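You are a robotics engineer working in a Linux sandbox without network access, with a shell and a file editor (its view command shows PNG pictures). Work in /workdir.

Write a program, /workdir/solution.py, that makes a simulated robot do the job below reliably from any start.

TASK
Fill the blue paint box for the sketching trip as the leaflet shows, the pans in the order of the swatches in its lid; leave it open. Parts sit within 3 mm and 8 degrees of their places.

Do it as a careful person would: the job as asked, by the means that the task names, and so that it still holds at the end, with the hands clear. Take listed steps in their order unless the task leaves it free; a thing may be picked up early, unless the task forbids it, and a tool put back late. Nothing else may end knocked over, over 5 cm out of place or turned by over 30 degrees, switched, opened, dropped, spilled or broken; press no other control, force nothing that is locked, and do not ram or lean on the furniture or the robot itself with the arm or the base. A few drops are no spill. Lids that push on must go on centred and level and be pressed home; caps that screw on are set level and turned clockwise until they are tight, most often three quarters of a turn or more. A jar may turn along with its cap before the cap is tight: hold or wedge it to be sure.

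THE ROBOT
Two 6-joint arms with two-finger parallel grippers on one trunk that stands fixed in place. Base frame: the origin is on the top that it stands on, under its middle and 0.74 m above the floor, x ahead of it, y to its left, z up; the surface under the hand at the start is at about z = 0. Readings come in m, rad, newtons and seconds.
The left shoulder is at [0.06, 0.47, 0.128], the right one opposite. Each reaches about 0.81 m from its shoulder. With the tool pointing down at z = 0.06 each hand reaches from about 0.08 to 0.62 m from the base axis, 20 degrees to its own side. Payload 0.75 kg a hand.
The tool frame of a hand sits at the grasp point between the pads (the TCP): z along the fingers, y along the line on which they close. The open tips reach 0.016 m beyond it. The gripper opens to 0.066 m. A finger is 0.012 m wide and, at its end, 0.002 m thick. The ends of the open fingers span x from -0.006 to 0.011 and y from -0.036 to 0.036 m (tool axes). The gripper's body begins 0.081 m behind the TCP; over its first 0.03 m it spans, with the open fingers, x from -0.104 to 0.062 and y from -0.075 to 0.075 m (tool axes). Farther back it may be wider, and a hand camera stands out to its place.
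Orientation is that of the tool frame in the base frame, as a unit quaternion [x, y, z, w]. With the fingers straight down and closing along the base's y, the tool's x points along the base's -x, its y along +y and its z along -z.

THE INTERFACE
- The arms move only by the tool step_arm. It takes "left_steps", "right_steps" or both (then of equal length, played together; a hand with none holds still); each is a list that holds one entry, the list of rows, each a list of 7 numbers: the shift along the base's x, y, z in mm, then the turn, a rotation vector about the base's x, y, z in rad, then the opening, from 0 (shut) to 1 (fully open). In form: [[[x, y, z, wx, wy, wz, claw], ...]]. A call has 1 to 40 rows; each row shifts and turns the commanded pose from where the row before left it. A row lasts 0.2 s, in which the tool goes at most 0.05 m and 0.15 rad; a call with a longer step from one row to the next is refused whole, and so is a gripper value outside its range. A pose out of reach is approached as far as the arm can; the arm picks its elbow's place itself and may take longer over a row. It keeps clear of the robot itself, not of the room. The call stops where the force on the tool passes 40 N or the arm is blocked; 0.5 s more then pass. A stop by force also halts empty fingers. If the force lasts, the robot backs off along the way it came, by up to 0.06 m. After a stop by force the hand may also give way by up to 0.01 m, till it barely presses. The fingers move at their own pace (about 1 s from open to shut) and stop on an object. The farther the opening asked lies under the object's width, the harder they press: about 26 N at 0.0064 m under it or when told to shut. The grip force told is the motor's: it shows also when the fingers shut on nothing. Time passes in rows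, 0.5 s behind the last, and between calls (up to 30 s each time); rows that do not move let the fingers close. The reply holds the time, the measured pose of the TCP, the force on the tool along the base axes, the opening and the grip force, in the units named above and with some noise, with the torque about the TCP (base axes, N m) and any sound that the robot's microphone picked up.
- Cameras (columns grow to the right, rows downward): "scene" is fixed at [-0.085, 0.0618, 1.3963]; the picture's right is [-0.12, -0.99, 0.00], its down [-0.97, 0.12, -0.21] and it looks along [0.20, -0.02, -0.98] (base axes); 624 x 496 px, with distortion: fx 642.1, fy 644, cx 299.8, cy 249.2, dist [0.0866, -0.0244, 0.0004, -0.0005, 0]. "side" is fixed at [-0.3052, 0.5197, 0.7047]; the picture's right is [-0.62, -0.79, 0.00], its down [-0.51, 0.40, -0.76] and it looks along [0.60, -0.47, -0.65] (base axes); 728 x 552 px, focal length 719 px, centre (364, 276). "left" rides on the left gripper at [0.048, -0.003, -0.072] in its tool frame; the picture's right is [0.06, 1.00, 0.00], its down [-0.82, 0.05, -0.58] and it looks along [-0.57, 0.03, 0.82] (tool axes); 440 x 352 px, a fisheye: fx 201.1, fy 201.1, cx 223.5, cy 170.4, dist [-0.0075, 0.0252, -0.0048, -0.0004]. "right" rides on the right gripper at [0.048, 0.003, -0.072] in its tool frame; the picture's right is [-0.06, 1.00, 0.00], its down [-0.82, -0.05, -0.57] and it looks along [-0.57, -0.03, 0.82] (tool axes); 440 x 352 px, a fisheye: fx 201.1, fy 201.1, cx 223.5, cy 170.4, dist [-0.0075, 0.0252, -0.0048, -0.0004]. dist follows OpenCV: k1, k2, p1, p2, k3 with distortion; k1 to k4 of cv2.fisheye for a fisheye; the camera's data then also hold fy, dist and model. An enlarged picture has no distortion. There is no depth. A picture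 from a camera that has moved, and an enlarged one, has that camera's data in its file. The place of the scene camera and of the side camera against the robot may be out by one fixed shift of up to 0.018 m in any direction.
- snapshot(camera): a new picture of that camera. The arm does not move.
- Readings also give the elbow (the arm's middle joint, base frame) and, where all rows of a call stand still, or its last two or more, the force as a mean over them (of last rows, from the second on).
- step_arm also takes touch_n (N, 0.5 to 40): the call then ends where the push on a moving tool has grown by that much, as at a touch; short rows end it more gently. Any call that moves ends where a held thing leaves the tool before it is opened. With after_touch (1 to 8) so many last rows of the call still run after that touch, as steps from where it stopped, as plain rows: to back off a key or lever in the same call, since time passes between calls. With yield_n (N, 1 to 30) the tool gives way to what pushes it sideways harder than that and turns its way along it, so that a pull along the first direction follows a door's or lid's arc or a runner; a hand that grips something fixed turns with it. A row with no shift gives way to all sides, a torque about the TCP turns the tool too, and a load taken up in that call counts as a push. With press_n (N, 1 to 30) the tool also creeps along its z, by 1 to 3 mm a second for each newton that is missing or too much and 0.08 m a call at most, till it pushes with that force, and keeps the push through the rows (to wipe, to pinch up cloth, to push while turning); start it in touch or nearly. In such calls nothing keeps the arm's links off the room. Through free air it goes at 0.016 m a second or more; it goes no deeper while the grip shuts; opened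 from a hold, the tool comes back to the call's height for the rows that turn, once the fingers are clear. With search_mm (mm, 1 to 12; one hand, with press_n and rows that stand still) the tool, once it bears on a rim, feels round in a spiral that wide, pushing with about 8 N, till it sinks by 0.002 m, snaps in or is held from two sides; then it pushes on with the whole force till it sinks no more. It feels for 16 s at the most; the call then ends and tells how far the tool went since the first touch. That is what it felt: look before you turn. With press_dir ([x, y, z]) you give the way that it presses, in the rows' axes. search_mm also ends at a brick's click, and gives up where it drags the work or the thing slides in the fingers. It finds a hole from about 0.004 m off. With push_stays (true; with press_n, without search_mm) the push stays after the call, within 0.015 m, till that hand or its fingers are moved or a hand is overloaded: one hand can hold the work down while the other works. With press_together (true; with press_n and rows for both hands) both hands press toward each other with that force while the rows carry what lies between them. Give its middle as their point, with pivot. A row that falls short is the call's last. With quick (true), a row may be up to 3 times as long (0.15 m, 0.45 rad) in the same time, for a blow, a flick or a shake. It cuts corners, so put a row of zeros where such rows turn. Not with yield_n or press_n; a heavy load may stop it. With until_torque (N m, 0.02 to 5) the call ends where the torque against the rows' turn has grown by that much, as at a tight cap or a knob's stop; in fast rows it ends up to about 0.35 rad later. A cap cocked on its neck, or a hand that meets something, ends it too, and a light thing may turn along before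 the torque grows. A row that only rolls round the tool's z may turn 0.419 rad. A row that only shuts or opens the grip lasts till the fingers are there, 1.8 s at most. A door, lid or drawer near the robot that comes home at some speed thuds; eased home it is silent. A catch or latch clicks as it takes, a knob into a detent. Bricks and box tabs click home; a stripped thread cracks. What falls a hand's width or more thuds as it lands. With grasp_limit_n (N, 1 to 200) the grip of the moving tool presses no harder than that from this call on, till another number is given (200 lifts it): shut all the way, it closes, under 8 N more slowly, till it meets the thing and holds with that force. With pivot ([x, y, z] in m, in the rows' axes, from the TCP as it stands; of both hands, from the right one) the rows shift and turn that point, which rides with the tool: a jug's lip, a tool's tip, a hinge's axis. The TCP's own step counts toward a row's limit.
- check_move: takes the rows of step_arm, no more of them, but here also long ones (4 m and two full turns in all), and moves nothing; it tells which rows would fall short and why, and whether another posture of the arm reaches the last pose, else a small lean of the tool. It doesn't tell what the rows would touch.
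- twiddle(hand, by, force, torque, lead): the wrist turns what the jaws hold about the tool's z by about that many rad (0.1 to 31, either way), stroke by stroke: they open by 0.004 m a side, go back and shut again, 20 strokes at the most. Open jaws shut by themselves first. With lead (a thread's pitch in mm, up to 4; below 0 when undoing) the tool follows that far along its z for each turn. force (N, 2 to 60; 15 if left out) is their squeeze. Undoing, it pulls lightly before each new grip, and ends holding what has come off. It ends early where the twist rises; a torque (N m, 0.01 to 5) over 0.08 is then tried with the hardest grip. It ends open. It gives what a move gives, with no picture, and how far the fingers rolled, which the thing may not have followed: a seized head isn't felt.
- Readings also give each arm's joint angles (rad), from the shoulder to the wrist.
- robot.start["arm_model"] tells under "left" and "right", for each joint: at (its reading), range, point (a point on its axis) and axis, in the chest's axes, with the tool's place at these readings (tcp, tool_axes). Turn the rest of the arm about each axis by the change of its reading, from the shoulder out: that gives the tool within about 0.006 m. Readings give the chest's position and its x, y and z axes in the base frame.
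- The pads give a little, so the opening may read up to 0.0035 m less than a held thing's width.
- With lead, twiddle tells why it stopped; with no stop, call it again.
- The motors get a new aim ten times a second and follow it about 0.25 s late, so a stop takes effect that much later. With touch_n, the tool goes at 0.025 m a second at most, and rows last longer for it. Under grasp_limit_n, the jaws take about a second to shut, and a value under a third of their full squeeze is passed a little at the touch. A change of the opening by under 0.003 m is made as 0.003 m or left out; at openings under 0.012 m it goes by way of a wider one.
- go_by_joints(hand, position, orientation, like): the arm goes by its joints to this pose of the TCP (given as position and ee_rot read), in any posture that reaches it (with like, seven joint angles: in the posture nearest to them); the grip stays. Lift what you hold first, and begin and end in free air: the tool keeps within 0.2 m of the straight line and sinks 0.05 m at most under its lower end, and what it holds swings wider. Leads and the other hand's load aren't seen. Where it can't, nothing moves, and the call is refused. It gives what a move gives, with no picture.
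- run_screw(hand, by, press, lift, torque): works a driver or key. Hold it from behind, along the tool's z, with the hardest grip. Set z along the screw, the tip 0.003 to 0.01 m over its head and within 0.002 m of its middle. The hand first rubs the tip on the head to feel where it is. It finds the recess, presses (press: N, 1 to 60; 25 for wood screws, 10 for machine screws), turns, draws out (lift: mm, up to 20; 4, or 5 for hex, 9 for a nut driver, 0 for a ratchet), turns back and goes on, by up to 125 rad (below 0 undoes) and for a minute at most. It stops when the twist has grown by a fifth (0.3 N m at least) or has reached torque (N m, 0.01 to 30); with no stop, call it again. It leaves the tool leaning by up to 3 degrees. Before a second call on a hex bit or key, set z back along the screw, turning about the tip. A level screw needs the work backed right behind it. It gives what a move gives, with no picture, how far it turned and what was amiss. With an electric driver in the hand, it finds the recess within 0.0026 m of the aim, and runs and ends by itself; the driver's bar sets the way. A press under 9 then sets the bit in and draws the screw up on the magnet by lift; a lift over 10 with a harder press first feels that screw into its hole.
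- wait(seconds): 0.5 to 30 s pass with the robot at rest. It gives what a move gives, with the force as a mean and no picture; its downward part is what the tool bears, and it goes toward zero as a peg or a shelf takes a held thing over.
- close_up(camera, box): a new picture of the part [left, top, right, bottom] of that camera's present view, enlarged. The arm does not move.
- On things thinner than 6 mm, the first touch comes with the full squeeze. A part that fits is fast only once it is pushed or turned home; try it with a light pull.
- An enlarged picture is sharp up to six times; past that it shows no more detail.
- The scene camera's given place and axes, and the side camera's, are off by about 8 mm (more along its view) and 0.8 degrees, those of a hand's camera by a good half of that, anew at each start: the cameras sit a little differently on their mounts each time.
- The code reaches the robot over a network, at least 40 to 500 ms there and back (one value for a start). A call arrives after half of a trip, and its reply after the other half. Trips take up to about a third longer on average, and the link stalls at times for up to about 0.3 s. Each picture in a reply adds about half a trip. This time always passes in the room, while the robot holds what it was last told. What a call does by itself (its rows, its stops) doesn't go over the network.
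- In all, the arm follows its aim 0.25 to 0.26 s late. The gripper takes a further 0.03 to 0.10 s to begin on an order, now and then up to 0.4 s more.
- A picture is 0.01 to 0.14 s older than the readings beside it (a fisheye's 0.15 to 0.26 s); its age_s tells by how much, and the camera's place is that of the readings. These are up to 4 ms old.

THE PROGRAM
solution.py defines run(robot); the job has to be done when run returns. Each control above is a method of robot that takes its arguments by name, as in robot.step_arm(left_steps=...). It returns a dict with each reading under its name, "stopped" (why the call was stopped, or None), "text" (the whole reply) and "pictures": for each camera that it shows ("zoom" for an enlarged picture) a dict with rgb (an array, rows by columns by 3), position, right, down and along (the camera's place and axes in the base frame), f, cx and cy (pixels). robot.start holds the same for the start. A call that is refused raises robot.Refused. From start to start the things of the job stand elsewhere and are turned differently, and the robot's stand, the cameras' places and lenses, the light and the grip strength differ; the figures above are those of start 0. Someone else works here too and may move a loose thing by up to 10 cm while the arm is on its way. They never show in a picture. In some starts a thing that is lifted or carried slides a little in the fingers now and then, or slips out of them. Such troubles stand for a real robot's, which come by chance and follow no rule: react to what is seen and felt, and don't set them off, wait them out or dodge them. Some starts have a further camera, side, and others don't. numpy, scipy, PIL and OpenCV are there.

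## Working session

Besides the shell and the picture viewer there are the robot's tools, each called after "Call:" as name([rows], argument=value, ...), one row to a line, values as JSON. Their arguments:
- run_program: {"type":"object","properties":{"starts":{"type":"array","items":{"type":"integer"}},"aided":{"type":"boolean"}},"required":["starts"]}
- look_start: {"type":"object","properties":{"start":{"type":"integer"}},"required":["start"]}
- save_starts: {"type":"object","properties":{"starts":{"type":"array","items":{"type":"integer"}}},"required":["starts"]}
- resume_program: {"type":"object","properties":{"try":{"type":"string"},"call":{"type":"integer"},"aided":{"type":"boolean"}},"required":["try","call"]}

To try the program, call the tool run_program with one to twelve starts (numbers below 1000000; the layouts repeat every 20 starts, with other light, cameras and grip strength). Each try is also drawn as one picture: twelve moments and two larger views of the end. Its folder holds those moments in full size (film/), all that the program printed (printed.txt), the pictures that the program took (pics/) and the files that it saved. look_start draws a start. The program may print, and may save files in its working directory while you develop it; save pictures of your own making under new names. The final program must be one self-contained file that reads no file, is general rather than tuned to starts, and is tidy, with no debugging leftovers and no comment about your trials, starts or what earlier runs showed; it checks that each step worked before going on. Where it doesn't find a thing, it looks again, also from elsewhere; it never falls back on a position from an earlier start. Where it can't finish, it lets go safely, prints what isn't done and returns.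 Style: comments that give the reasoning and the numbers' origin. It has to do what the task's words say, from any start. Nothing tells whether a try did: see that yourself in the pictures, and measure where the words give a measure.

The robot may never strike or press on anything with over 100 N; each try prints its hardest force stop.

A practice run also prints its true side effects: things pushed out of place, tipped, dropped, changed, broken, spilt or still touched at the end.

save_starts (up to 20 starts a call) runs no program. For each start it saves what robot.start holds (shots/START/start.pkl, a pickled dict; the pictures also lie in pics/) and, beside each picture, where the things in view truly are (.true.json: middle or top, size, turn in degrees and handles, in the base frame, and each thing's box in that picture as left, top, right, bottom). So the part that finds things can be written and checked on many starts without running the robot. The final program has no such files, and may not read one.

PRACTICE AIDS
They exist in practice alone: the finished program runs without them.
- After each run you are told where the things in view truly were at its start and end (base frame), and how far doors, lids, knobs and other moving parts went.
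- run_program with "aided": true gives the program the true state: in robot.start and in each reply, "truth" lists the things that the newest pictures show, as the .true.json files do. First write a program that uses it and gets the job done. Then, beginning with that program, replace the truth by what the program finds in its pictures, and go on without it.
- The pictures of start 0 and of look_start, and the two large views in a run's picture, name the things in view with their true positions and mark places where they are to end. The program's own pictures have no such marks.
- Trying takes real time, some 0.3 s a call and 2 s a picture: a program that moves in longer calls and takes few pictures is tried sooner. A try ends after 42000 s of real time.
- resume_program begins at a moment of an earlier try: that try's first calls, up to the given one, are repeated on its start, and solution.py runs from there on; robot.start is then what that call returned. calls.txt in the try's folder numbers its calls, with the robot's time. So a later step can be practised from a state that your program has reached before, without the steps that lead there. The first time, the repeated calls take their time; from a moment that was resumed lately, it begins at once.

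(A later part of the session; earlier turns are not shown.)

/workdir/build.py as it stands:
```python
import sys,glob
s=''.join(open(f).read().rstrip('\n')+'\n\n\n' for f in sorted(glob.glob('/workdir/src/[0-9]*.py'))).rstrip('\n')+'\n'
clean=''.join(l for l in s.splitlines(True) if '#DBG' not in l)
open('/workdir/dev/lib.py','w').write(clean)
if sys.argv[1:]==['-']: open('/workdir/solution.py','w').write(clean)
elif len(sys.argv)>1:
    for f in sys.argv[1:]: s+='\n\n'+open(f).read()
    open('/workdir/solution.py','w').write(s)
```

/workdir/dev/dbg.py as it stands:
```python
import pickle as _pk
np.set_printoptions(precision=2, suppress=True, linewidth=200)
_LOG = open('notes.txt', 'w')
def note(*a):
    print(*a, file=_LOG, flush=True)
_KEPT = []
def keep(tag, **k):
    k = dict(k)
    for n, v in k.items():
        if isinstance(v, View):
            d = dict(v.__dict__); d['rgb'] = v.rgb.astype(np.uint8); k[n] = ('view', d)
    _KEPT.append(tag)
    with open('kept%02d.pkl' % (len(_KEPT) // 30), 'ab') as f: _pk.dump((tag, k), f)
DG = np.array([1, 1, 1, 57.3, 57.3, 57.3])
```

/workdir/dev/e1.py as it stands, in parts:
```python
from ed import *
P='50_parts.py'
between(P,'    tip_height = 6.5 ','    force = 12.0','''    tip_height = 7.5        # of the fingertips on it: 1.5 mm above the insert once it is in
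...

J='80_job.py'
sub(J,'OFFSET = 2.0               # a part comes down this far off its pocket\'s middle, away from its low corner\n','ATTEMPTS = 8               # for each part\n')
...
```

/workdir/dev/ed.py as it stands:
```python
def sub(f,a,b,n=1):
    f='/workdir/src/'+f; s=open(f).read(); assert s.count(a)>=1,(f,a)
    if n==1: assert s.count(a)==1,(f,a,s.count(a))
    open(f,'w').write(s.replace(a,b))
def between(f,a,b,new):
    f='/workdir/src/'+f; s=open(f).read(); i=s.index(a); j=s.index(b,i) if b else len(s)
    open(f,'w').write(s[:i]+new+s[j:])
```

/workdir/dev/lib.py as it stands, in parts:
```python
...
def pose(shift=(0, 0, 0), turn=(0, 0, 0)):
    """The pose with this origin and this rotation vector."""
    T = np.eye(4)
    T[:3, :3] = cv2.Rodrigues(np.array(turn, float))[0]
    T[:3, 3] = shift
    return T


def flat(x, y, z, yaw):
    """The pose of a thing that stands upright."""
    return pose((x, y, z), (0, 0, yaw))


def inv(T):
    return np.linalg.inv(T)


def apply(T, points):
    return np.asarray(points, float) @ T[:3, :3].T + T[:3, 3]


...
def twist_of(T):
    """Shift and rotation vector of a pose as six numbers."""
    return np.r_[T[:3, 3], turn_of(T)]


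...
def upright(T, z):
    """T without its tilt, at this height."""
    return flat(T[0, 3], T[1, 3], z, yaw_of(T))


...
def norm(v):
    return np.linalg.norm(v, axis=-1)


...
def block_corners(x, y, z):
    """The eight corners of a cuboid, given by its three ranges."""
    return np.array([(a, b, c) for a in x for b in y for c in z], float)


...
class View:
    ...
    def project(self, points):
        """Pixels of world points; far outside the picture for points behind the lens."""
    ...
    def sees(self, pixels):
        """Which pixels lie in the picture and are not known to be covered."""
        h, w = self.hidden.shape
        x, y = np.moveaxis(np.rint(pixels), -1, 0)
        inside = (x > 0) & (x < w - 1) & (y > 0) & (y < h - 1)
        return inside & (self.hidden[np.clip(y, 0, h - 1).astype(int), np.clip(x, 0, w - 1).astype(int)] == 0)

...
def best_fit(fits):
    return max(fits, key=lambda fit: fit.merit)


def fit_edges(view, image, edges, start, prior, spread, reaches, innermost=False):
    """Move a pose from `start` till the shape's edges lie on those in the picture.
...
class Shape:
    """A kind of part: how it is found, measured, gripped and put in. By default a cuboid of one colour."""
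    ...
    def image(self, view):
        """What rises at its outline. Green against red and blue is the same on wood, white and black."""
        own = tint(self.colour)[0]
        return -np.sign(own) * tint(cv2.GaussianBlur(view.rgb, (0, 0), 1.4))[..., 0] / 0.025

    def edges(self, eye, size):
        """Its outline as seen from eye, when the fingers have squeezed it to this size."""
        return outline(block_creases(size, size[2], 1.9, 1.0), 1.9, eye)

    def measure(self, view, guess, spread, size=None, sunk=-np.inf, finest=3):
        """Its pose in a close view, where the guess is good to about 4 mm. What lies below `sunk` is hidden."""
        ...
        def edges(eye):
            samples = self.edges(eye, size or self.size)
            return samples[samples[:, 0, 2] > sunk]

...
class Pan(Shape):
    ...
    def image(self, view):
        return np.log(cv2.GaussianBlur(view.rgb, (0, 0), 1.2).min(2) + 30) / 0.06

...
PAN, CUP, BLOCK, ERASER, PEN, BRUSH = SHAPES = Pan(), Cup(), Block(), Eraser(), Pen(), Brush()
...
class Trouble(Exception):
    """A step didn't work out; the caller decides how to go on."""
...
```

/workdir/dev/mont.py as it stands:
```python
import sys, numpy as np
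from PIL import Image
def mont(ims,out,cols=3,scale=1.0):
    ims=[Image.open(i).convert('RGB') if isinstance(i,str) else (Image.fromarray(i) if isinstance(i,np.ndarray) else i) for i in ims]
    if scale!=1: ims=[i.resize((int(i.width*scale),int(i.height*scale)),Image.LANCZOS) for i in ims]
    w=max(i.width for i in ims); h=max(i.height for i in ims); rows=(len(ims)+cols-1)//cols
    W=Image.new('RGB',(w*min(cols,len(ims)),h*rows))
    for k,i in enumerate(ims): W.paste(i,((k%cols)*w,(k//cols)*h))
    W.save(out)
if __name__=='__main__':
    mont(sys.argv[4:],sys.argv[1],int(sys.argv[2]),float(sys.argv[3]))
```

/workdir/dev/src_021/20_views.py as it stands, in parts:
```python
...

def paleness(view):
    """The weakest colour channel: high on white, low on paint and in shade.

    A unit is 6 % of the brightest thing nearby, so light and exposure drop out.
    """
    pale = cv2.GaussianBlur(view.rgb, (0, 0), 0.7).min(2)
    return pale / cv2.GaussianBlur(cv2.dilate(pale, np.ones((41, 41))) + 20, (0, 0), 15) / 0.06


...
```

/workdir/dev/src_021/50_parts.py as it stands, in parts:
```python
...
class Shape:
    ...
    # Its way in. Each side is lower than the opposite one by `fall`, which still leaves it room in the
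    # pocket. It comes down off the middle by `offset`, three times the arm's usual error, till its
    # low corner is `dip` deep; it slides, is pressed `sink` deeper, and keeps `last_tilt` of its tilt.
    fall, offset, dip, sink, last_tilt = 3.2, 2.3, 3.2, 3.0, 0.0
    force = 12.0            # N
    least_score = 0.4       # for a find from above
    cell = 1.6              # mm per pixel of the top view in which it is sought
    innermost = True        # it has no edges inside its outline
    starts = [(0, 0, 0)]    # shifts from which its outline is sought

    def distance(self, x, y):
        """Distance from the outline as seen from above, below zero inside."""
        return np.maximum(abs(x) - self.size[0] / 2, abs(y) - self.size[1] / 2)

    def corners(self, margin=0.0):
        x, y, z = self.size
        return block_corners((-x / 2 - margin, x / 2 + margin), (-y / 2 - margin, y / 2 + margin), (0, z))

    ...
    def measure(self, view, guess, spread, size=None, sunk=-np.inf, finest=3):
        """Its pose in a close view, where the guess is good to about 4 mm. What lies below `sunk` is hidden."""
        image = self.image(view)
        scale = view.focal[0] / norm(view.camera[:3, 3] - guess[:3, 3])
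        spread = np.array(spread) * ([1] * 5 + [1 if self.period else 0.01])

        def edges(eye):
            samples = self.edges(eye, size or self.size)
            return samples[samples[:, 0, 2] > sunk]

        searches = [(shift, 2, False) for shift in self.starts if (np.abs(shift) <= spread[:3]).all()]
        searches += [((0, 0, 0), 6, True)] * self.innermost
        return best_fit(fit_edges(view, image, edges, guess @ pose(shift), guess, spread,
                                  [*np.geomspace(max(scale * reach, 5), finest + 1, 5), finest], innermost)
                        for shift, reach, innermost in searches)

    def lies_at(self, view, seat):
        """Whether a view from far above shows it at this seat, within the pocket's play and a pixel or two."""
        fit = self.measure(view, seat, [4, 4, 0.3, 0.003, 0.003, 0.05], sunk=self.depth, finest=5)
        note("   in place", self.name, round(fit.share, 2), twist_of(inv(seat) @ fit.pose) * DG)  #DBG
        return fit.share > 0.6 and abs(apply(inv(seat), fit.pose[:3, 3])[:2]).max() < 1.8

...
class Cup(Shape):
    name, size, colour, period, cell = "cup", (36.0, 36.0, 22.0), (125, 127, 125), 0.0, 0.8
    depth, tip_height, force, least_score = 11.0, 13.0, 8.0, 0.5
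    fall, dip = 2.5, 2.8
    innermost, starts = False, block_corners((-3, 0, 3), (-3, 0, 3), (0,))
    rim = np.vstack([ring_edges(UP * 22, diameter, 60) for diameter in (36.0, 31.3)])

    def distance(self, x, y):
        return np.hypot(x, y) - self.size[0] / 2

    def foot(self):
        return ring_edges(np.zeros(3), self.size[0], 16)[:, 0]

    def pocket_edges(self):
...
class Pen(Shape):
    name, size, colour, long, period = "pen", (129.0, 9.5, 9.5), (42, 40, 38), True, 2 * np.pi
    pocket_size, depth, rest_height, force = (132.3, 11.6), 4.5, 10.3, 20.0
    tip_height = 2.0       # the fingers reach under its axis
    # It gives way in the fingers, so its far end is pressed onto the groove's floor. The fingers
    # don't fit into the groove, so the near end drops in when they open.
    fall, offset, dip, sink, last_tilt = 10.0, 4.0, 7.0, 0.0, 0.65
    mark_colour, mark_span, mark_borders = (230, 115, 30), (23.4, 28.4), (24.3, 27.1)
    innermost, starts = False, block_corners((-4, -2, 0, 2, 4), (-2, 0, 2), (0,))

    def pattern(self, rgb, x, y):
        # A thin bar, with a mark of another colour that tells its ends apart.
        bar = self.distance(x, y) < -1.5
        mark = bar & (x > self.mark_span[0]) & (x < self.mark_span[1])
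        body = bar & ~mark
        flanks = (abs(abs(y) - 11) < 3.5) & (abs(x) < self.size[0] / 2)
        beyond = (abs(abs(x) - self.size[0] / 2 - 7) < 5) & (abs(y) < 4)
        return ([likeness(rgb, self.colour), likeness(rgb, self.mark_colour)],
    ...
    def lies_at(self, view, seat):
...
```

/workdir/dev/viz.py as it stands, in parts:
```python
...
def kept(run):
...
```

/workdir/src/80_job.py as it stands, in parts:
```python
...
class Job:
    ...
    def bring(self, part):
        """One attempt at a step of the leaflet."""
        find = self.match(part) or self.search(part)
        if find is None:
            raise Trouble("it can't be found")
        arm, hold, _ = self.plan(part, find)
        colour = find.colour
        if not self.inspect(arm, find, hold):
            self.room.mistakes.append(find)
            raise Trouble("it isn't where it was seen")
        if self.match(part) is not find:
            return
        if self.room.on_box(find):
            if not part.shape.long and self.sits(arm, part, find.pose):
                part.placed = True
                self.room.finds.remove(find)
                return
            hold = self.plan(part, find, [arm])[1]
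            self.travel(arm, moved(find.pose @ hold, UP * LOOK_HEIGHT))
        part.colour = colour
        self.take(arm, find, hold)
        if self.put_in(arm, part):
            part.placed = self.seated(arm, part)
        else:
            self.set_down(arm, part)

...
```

```bash
cd /workdir/dev; cat > t60.py <<'E'
from viz import *
import time,collections
np.set_printoptions(precision=2,suppress=True)
S={s.name:s for s in SHAPES}
def coarse(view,image,samples,guess,spread,scale):
    shifts=block_corners(*(np.arange(-2*s,2*s+.1,step) for s,step in zip(spread[:2],(1,1))),(-spread[2],0,spread[2]))
    points=apply(guess,samples[:,0]+shifts[:,None])
    out=0.6*samples[:,2]@guess[:3,:3].T
    a,b=(view.project(points+s*out).astype(np.float32) for s in (-1,1))
    rise=cv2.remap(image,b,None,cv2.INTER_LINEAR)-cv2.remap(image,a,None,cv2.INTER_LINEAR)
    if rise.ndim==3: rise=norm(rise)
    return shifts[np.argmax((np.clip(rise,0,2)*view.sees(a)*view.sees(b)).sum(1))]
rng=np.random.default_rng(0); res=collections.defaultdict(list)
for run in ('021_start18','021_start38'):
  n=collections.Counter()
  for k in kept(run):
    if k['tag']!='inspect': continue
    sh=S[k['name']]; n[sh]+=1
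    if n[sh]>3: continue
    sp=[4,4,1 if sh.long else 3,.01,.01,.1]; v=k['view']
    F=best_fit(sh.measure(v,k['F']@pose((x,0,0)),sp) for x in (0,7,3))
    if F.share<.7: continue
    for t in range(10):
        g=F.pose@pose(rng.uniform(-1,1,3)*(7,7,1.5 if sh.long else 4),(0,0,rng.uniform(-.06,.06)))
        t0=time.time(); f1=sh.measure(v,g,sp); t1=time.time()
        im=sh.image(v); s=coarse(v,im,sh.edges(apply(inv(g),v.camera[:3,3]),sh.size),g,sp,0)
        st,inn=sh.starts,sh.innermost; sh.starts=[s]; sh.innermost=False
        scale=v.focal[0]/norm(v.camera[:3,3]-g[:3,3])
        f2=fit_edges(v,im,lambda e:sh.edges(e,sh.size),g@pose(s),g,np.array(sp)*([1]*5+[1 if sh.period else .01]),[*np.geomspace(max(scale*1.2,5),4,5),3]); sh.starts,sh.innermost=st,inn
        ok=lambda f:norm((f.pose-F.pose)[:2,3])<1.5 and f.share>.55
        res[sh.name].append((ok(f1),ok(f2),ok(best_fit([f1,f2])),t1-t0,time.time()-t1))
for n,r in res.items(): print(n,len(r),np.mean(r,0))
E
python3 t60.py
```

```text
pan 50 [0.86 1.   1.   0.02 0.03]
cup 40 [0.4  1.   1.   0.08 0.03]
blotting block 20 [0.95 1.   1.   0.04 0.04]
eraser 20 [0.9  1.   1.   0.03 0.04]
pen 20 [0.45 0.75 0.85 0.15 0.03]
brush 20 [0.5  1.   1.   0.13 0.03]
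```

```bash
cd /workdir/dev; python3 - <<'E'
from ed import *
sub('20_views.py','''def paleness(view):''','''def best_start(view, image, edges, poses):
    """Of many poses, the one at which the picture rises most across the edges, within 0.6 mm of them."""
    sides = [view.project([apply(T, edges[:, 0] + step * edges[:, 2]) for T in poses]) for step in (-0.6, 0.6)]
    inner, outer = (cv2.remap(image, pixels.astype(np.float32), None, cv2.INTER_LINEAR) for pixels in sides)
    rise = norm(outer - inner) if image.ndim == 3 else outer - inner
    return poses[np.argmax((np.clip(rise, 0, 2) * view.sees(np.array(sides)).all(0)).sum(1))]


def paleness(view):''')
between('50_parts.py','''        """Its pose in a close view, where the guess is good to about 4 mm.''','''    def lies_at(self, view, seat):
        """Whether''','''        """Its pose in a close view, up to twice the spread from the guess. What lies below `sunk` is hidden."""
        image = self.image(view)
        eye = apply(inv(guess), view.camera[:3, 3])
        spread = np.array(spread) * ([1] * 5 + [1 if self.period else 0.01])

        def edges(eye):
            samples = self.edges(eye, size or self.size)
            return samples[samples[:, 0, 2] > sunk]

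        def fit(start, reach, innermost=False):
            reaches = np.geomspace(max(reach * view.focal[0] / norm(eye), 5), finest + 1, 5)
            return fit_edges(view, image, edges, start, guess, spread, [*reaches, finest], innermost)

        shifts = block_corners(*(np.arange(-2 * s, 2 * s + 0.1) for s in spread[:2]), spread[2] * np.arange(-1, 2))
        fits = [fit(guess, 2)] + [fit(guess, 6, True)] * self.innermost
        for yaw in (-0.04, 0, 0.04) if self.long else (0,):
            poses = [guess @ flat(*shift, yaw) for shift in shifts]
            fits.append(fit(best_start(view, image, edges(eye), poses), 1.2))
        return best_fit(fits)

''')
sub('50_parts.py','''    starts = [(0, 0, 0)]    # shifts from which its outline is sought
''','')
sub('50_parts.py','''    innermost, starts = False, block_corners((-3, 0, 3), (-3, 0, 3), (0,))
''','''    innermost = False
''')
sub('50_parts.py','''    innermost, starts = False, block_corners((-4, -2, 0, 2, 4), (-2, 0, 2), (0,))
''','''    innermost = False
''')
E
cd ..; python3 build.py; cd dev; cat > t61.py <<'E'
from viz import *
import time,collections,sys
np.set_printoptions(precision=2,suppress=True)
DG = np.array([1, 1, 1, 57.3, 57.3, 57.3])
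S={s.name:s for s in SHAPES}
rng=np.random.default_rng(0); res=collections.defaultdict(list)
for run in sys.argv[1:]:
  K=kept(run)
  for i,k in enumerate(K):
    if k['tag'] not in('inspect','hold','seated'): continue
    sh=S[k['name']]; v=k['view']; t=time.time()
    if k['tag']=='inspect': f=best_fit(sh.measure(v,upright(k['T'],z),[4,4,1 if sh.long else 3,.01,.01,.1]) for z in {0,sh.rest_height})
    elif k['tag']=='seated': f=sh.measure(v,k['T'],[3,3,3,.08,.08,.03],sunk=sh.depth)
    else: f=sh.measure(v,k['T'],[1 if sh.long else 3,3,3,.06,.06,.04],k['size'],sh.depth if K[i-1]['tag']=='box' else -np.inf)
    d=twist_of(inv(k['F'])@f.pose)*DG
    res[k['tag'],sh.name].append(np.r_[abs(d),time.time()-t])
    if abs(d[:3]).max()>.3 or abs(d[3:]).max()>1: print(run,i,k['tag'],sh.name,round(f.share,2),d)
for n,r in res.items(): print(n,len(r),np.mean(r,0))
E
python3 t61.py 021_start18 021_start38
```

```text
021_start18 13 inspect pan 0.06 [ 0.45  7.71 -0.88 -0.04  0.01  0.93]
021_start18 81 inspect cup 0.98 [ 1.79  1.9  -0.2   0.3  -0.03  0.  ]
021_start18 83 inspect cup 0.98 [-1.81 -0.71  6.54  0.06 -0.44  0.  ]
021_start18 85 inspect cup 0.98 [-1.88 -0.79  6.86  0.24 -0.29  0.  ]
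021_start18 168 hold brush 0.94 [-0.24 -0.03 -1.54  0.38 -0.64  0.09]
('inspect', 'pan') 25 [0.02 0.31 0.04 0.   0.   0.04 0.06]
('hold', 'pan') 48 [0.   0.   0.   0.   0.   0.   0.05]
('seated', 'pan') 24 [0.   0.   0.   0.   0.   0.   0.05]
('inspect', 'cup') 6 [0.91 0.57 2.27 0.1  0.13 0.   0.07]
('hold', 'cup') 6 [0.   0.   0.   0.   0.   0.   0.05]
('seated', 'cup') 3 [0.   0.   0.   0.   0.   0.   0.05]
('inspect', 'blotting block') 2 [0.   0.   0.   0.   0.   0.   0.09]
('hold', 'blotting block') 4 [0.   0.   0.   0.   0.   0.   0.07]
('seated', 'blotting block') 2 [0.   0.   0.   0.   0.   0.   0.07]
('inspect', 'eraser') 2 [0.   0.   0.   0.   0.   0.   0.09]
('hold', 'eraser') 4 [0.   0.   0.   0.01 0.   0.   0.07]
('seated', 'eraser') 2 [0.   0.   0.   0.   0.   0.   0.07]
('inspect', 'pen') 2 [0.   0.   0.   0.   0.   0.   0.35]
('hold', 'pen') 2 [0.   0.   0.   0.01 0.   0.   0.08]
('inspect', 'brush') 2 [0.   0.03 0.   0.   0.   0.04 0.32]
('hold', 'brush') 2 [0.12 0.02 0.77 0.2  0.32 0.04 0.07]
```

```bash
cd /workdir/dev; python3 t57.py 021 | tail -30; grep -n "^brush" -A14 ../runs/021_start18/notes.txt; cat > t62.py <<'E'
from viz import *
np.set_printoptions(precision=2,suppress=True)
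DG = np.array([1, 1, 1, 57.3, 57.3, 57.3])
k=kept('021_start18')[168]; sh=BRUSH; v=k['view']; im=sh.image(v); sp=[1,3,3,.06,.06,.04]
for z in (-3,-2,-1,0,1,2,3):
    f=fit_edges(v,im,lambda e:sh.edges(e,k['size']),k['T']@pose((0,0,z)),k['T'],sp,[8,6,5,4,4,3]); print(z,round(f.share,2),round(f.merit,1),twist_of(inv(k['T'])@f.pose)*DG)
E
python3 t62.py
```

```text
paint 24 / 24 slides [ 0 15  3  1  5] ok by slides [0, 15, 3, 1] push [0.4 0.8 2.6]
water 3 / 3 slides [0 3] ok by slides [0, 3, 0, 0] push [0.2 0.3 0.3]
blotting 2 / 2 slides [0 2] ok by slides [0, 2, 0, 0] push [0.5 0.5 0.5]
eraser 2 / 2 slides [0 1 1] ok by slides [0, 1, 1, 0] push [0.8 1.  1.1]
pen 2 / 2 slides [0 2] ok by slides [0, 2, 0, 0] push [0. 0. 0.]
brush 2 / 2 slides [0 2] ok by slides [0, 2, 0, 0] push [0. 0. 0.]
494:brush
495-   plan right 1.83  [50.   -0.    2.    0.    0.    3.14]
496-   inspect 0.89 96 [ 1.42 -0.38  2.   -0.   -0.41 -1.08]
497-   take miss [ 0.47 -0.2   1.04]
498-   grip 8.6
499-   way 1.0 0 (-1, 0)
500-   hold 0.69 66 [ 0.94 -0.31 -1.13 -0.01 -2.62 -0.08] 8.6
501-   box 0.99 119 [ 0.59  0.77 -0.18  0.03  0.05 -0.11]
502-      above [-3.2  -0.63] 2.7 12.8 yaw -0.04 tip 13.3
503-      dip [-3.58 -0.58] -5.7 4.1 yaw -0.15 tip 4.6
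504-      slide [ 0.99 -0.69] -10.2 0.9 yaw -0.33 tip 1.2
505-      level [ 0.44 -0.22] -7.4 -0.5 yaw 0.21 tip 0.4
506-find_box 1.0 436 [301.92 -51.71  16.97  -0.    -0.    -1.62]
507-   in place brush 1.0 -1.5 0.32
508-final
-3 0.94 95.8 [ 0.77 -0.34 -2.68  0.38 -3.26  0.02]
-2 0.94 95.8 [ 0.77 -0.34 -2.68  0.37 -3.27  0.02]
-1 0.94 95.8 [ 0.77 -0.34 -2.68  0.36 -3.26  0.02]
0 0.66 41.2 [ 1.05 -0.28 -0.41 -0.04 -2.37 -0.11]
1 0.66 41.2 [ 1.05 -0.28 -0.41 -0.03 -2.38 -0.11]
2 0.66 41.2 [ 1.06 -0.28 -0.35 -0.05 -2.36 -0.11]
3 0.71 47.6 [ 0.87 -0.31 -1.58  0.02 -2.78 -0.07]
```

```bash
cd /workdir/dev; python3 - <<'E'
from ed import *
sub('80_job.py','''        if find is None:
            raise Trouble("it can't be found")''','''        if find is None:
            self.room.mistakes.clear()       # one of them may be the part after all
            raise Trouble("it can't be found")''')
E
cd ..; python3 build.py dev/dbg.py
cp -r src dev/src_022
```

```text
(no output)
```

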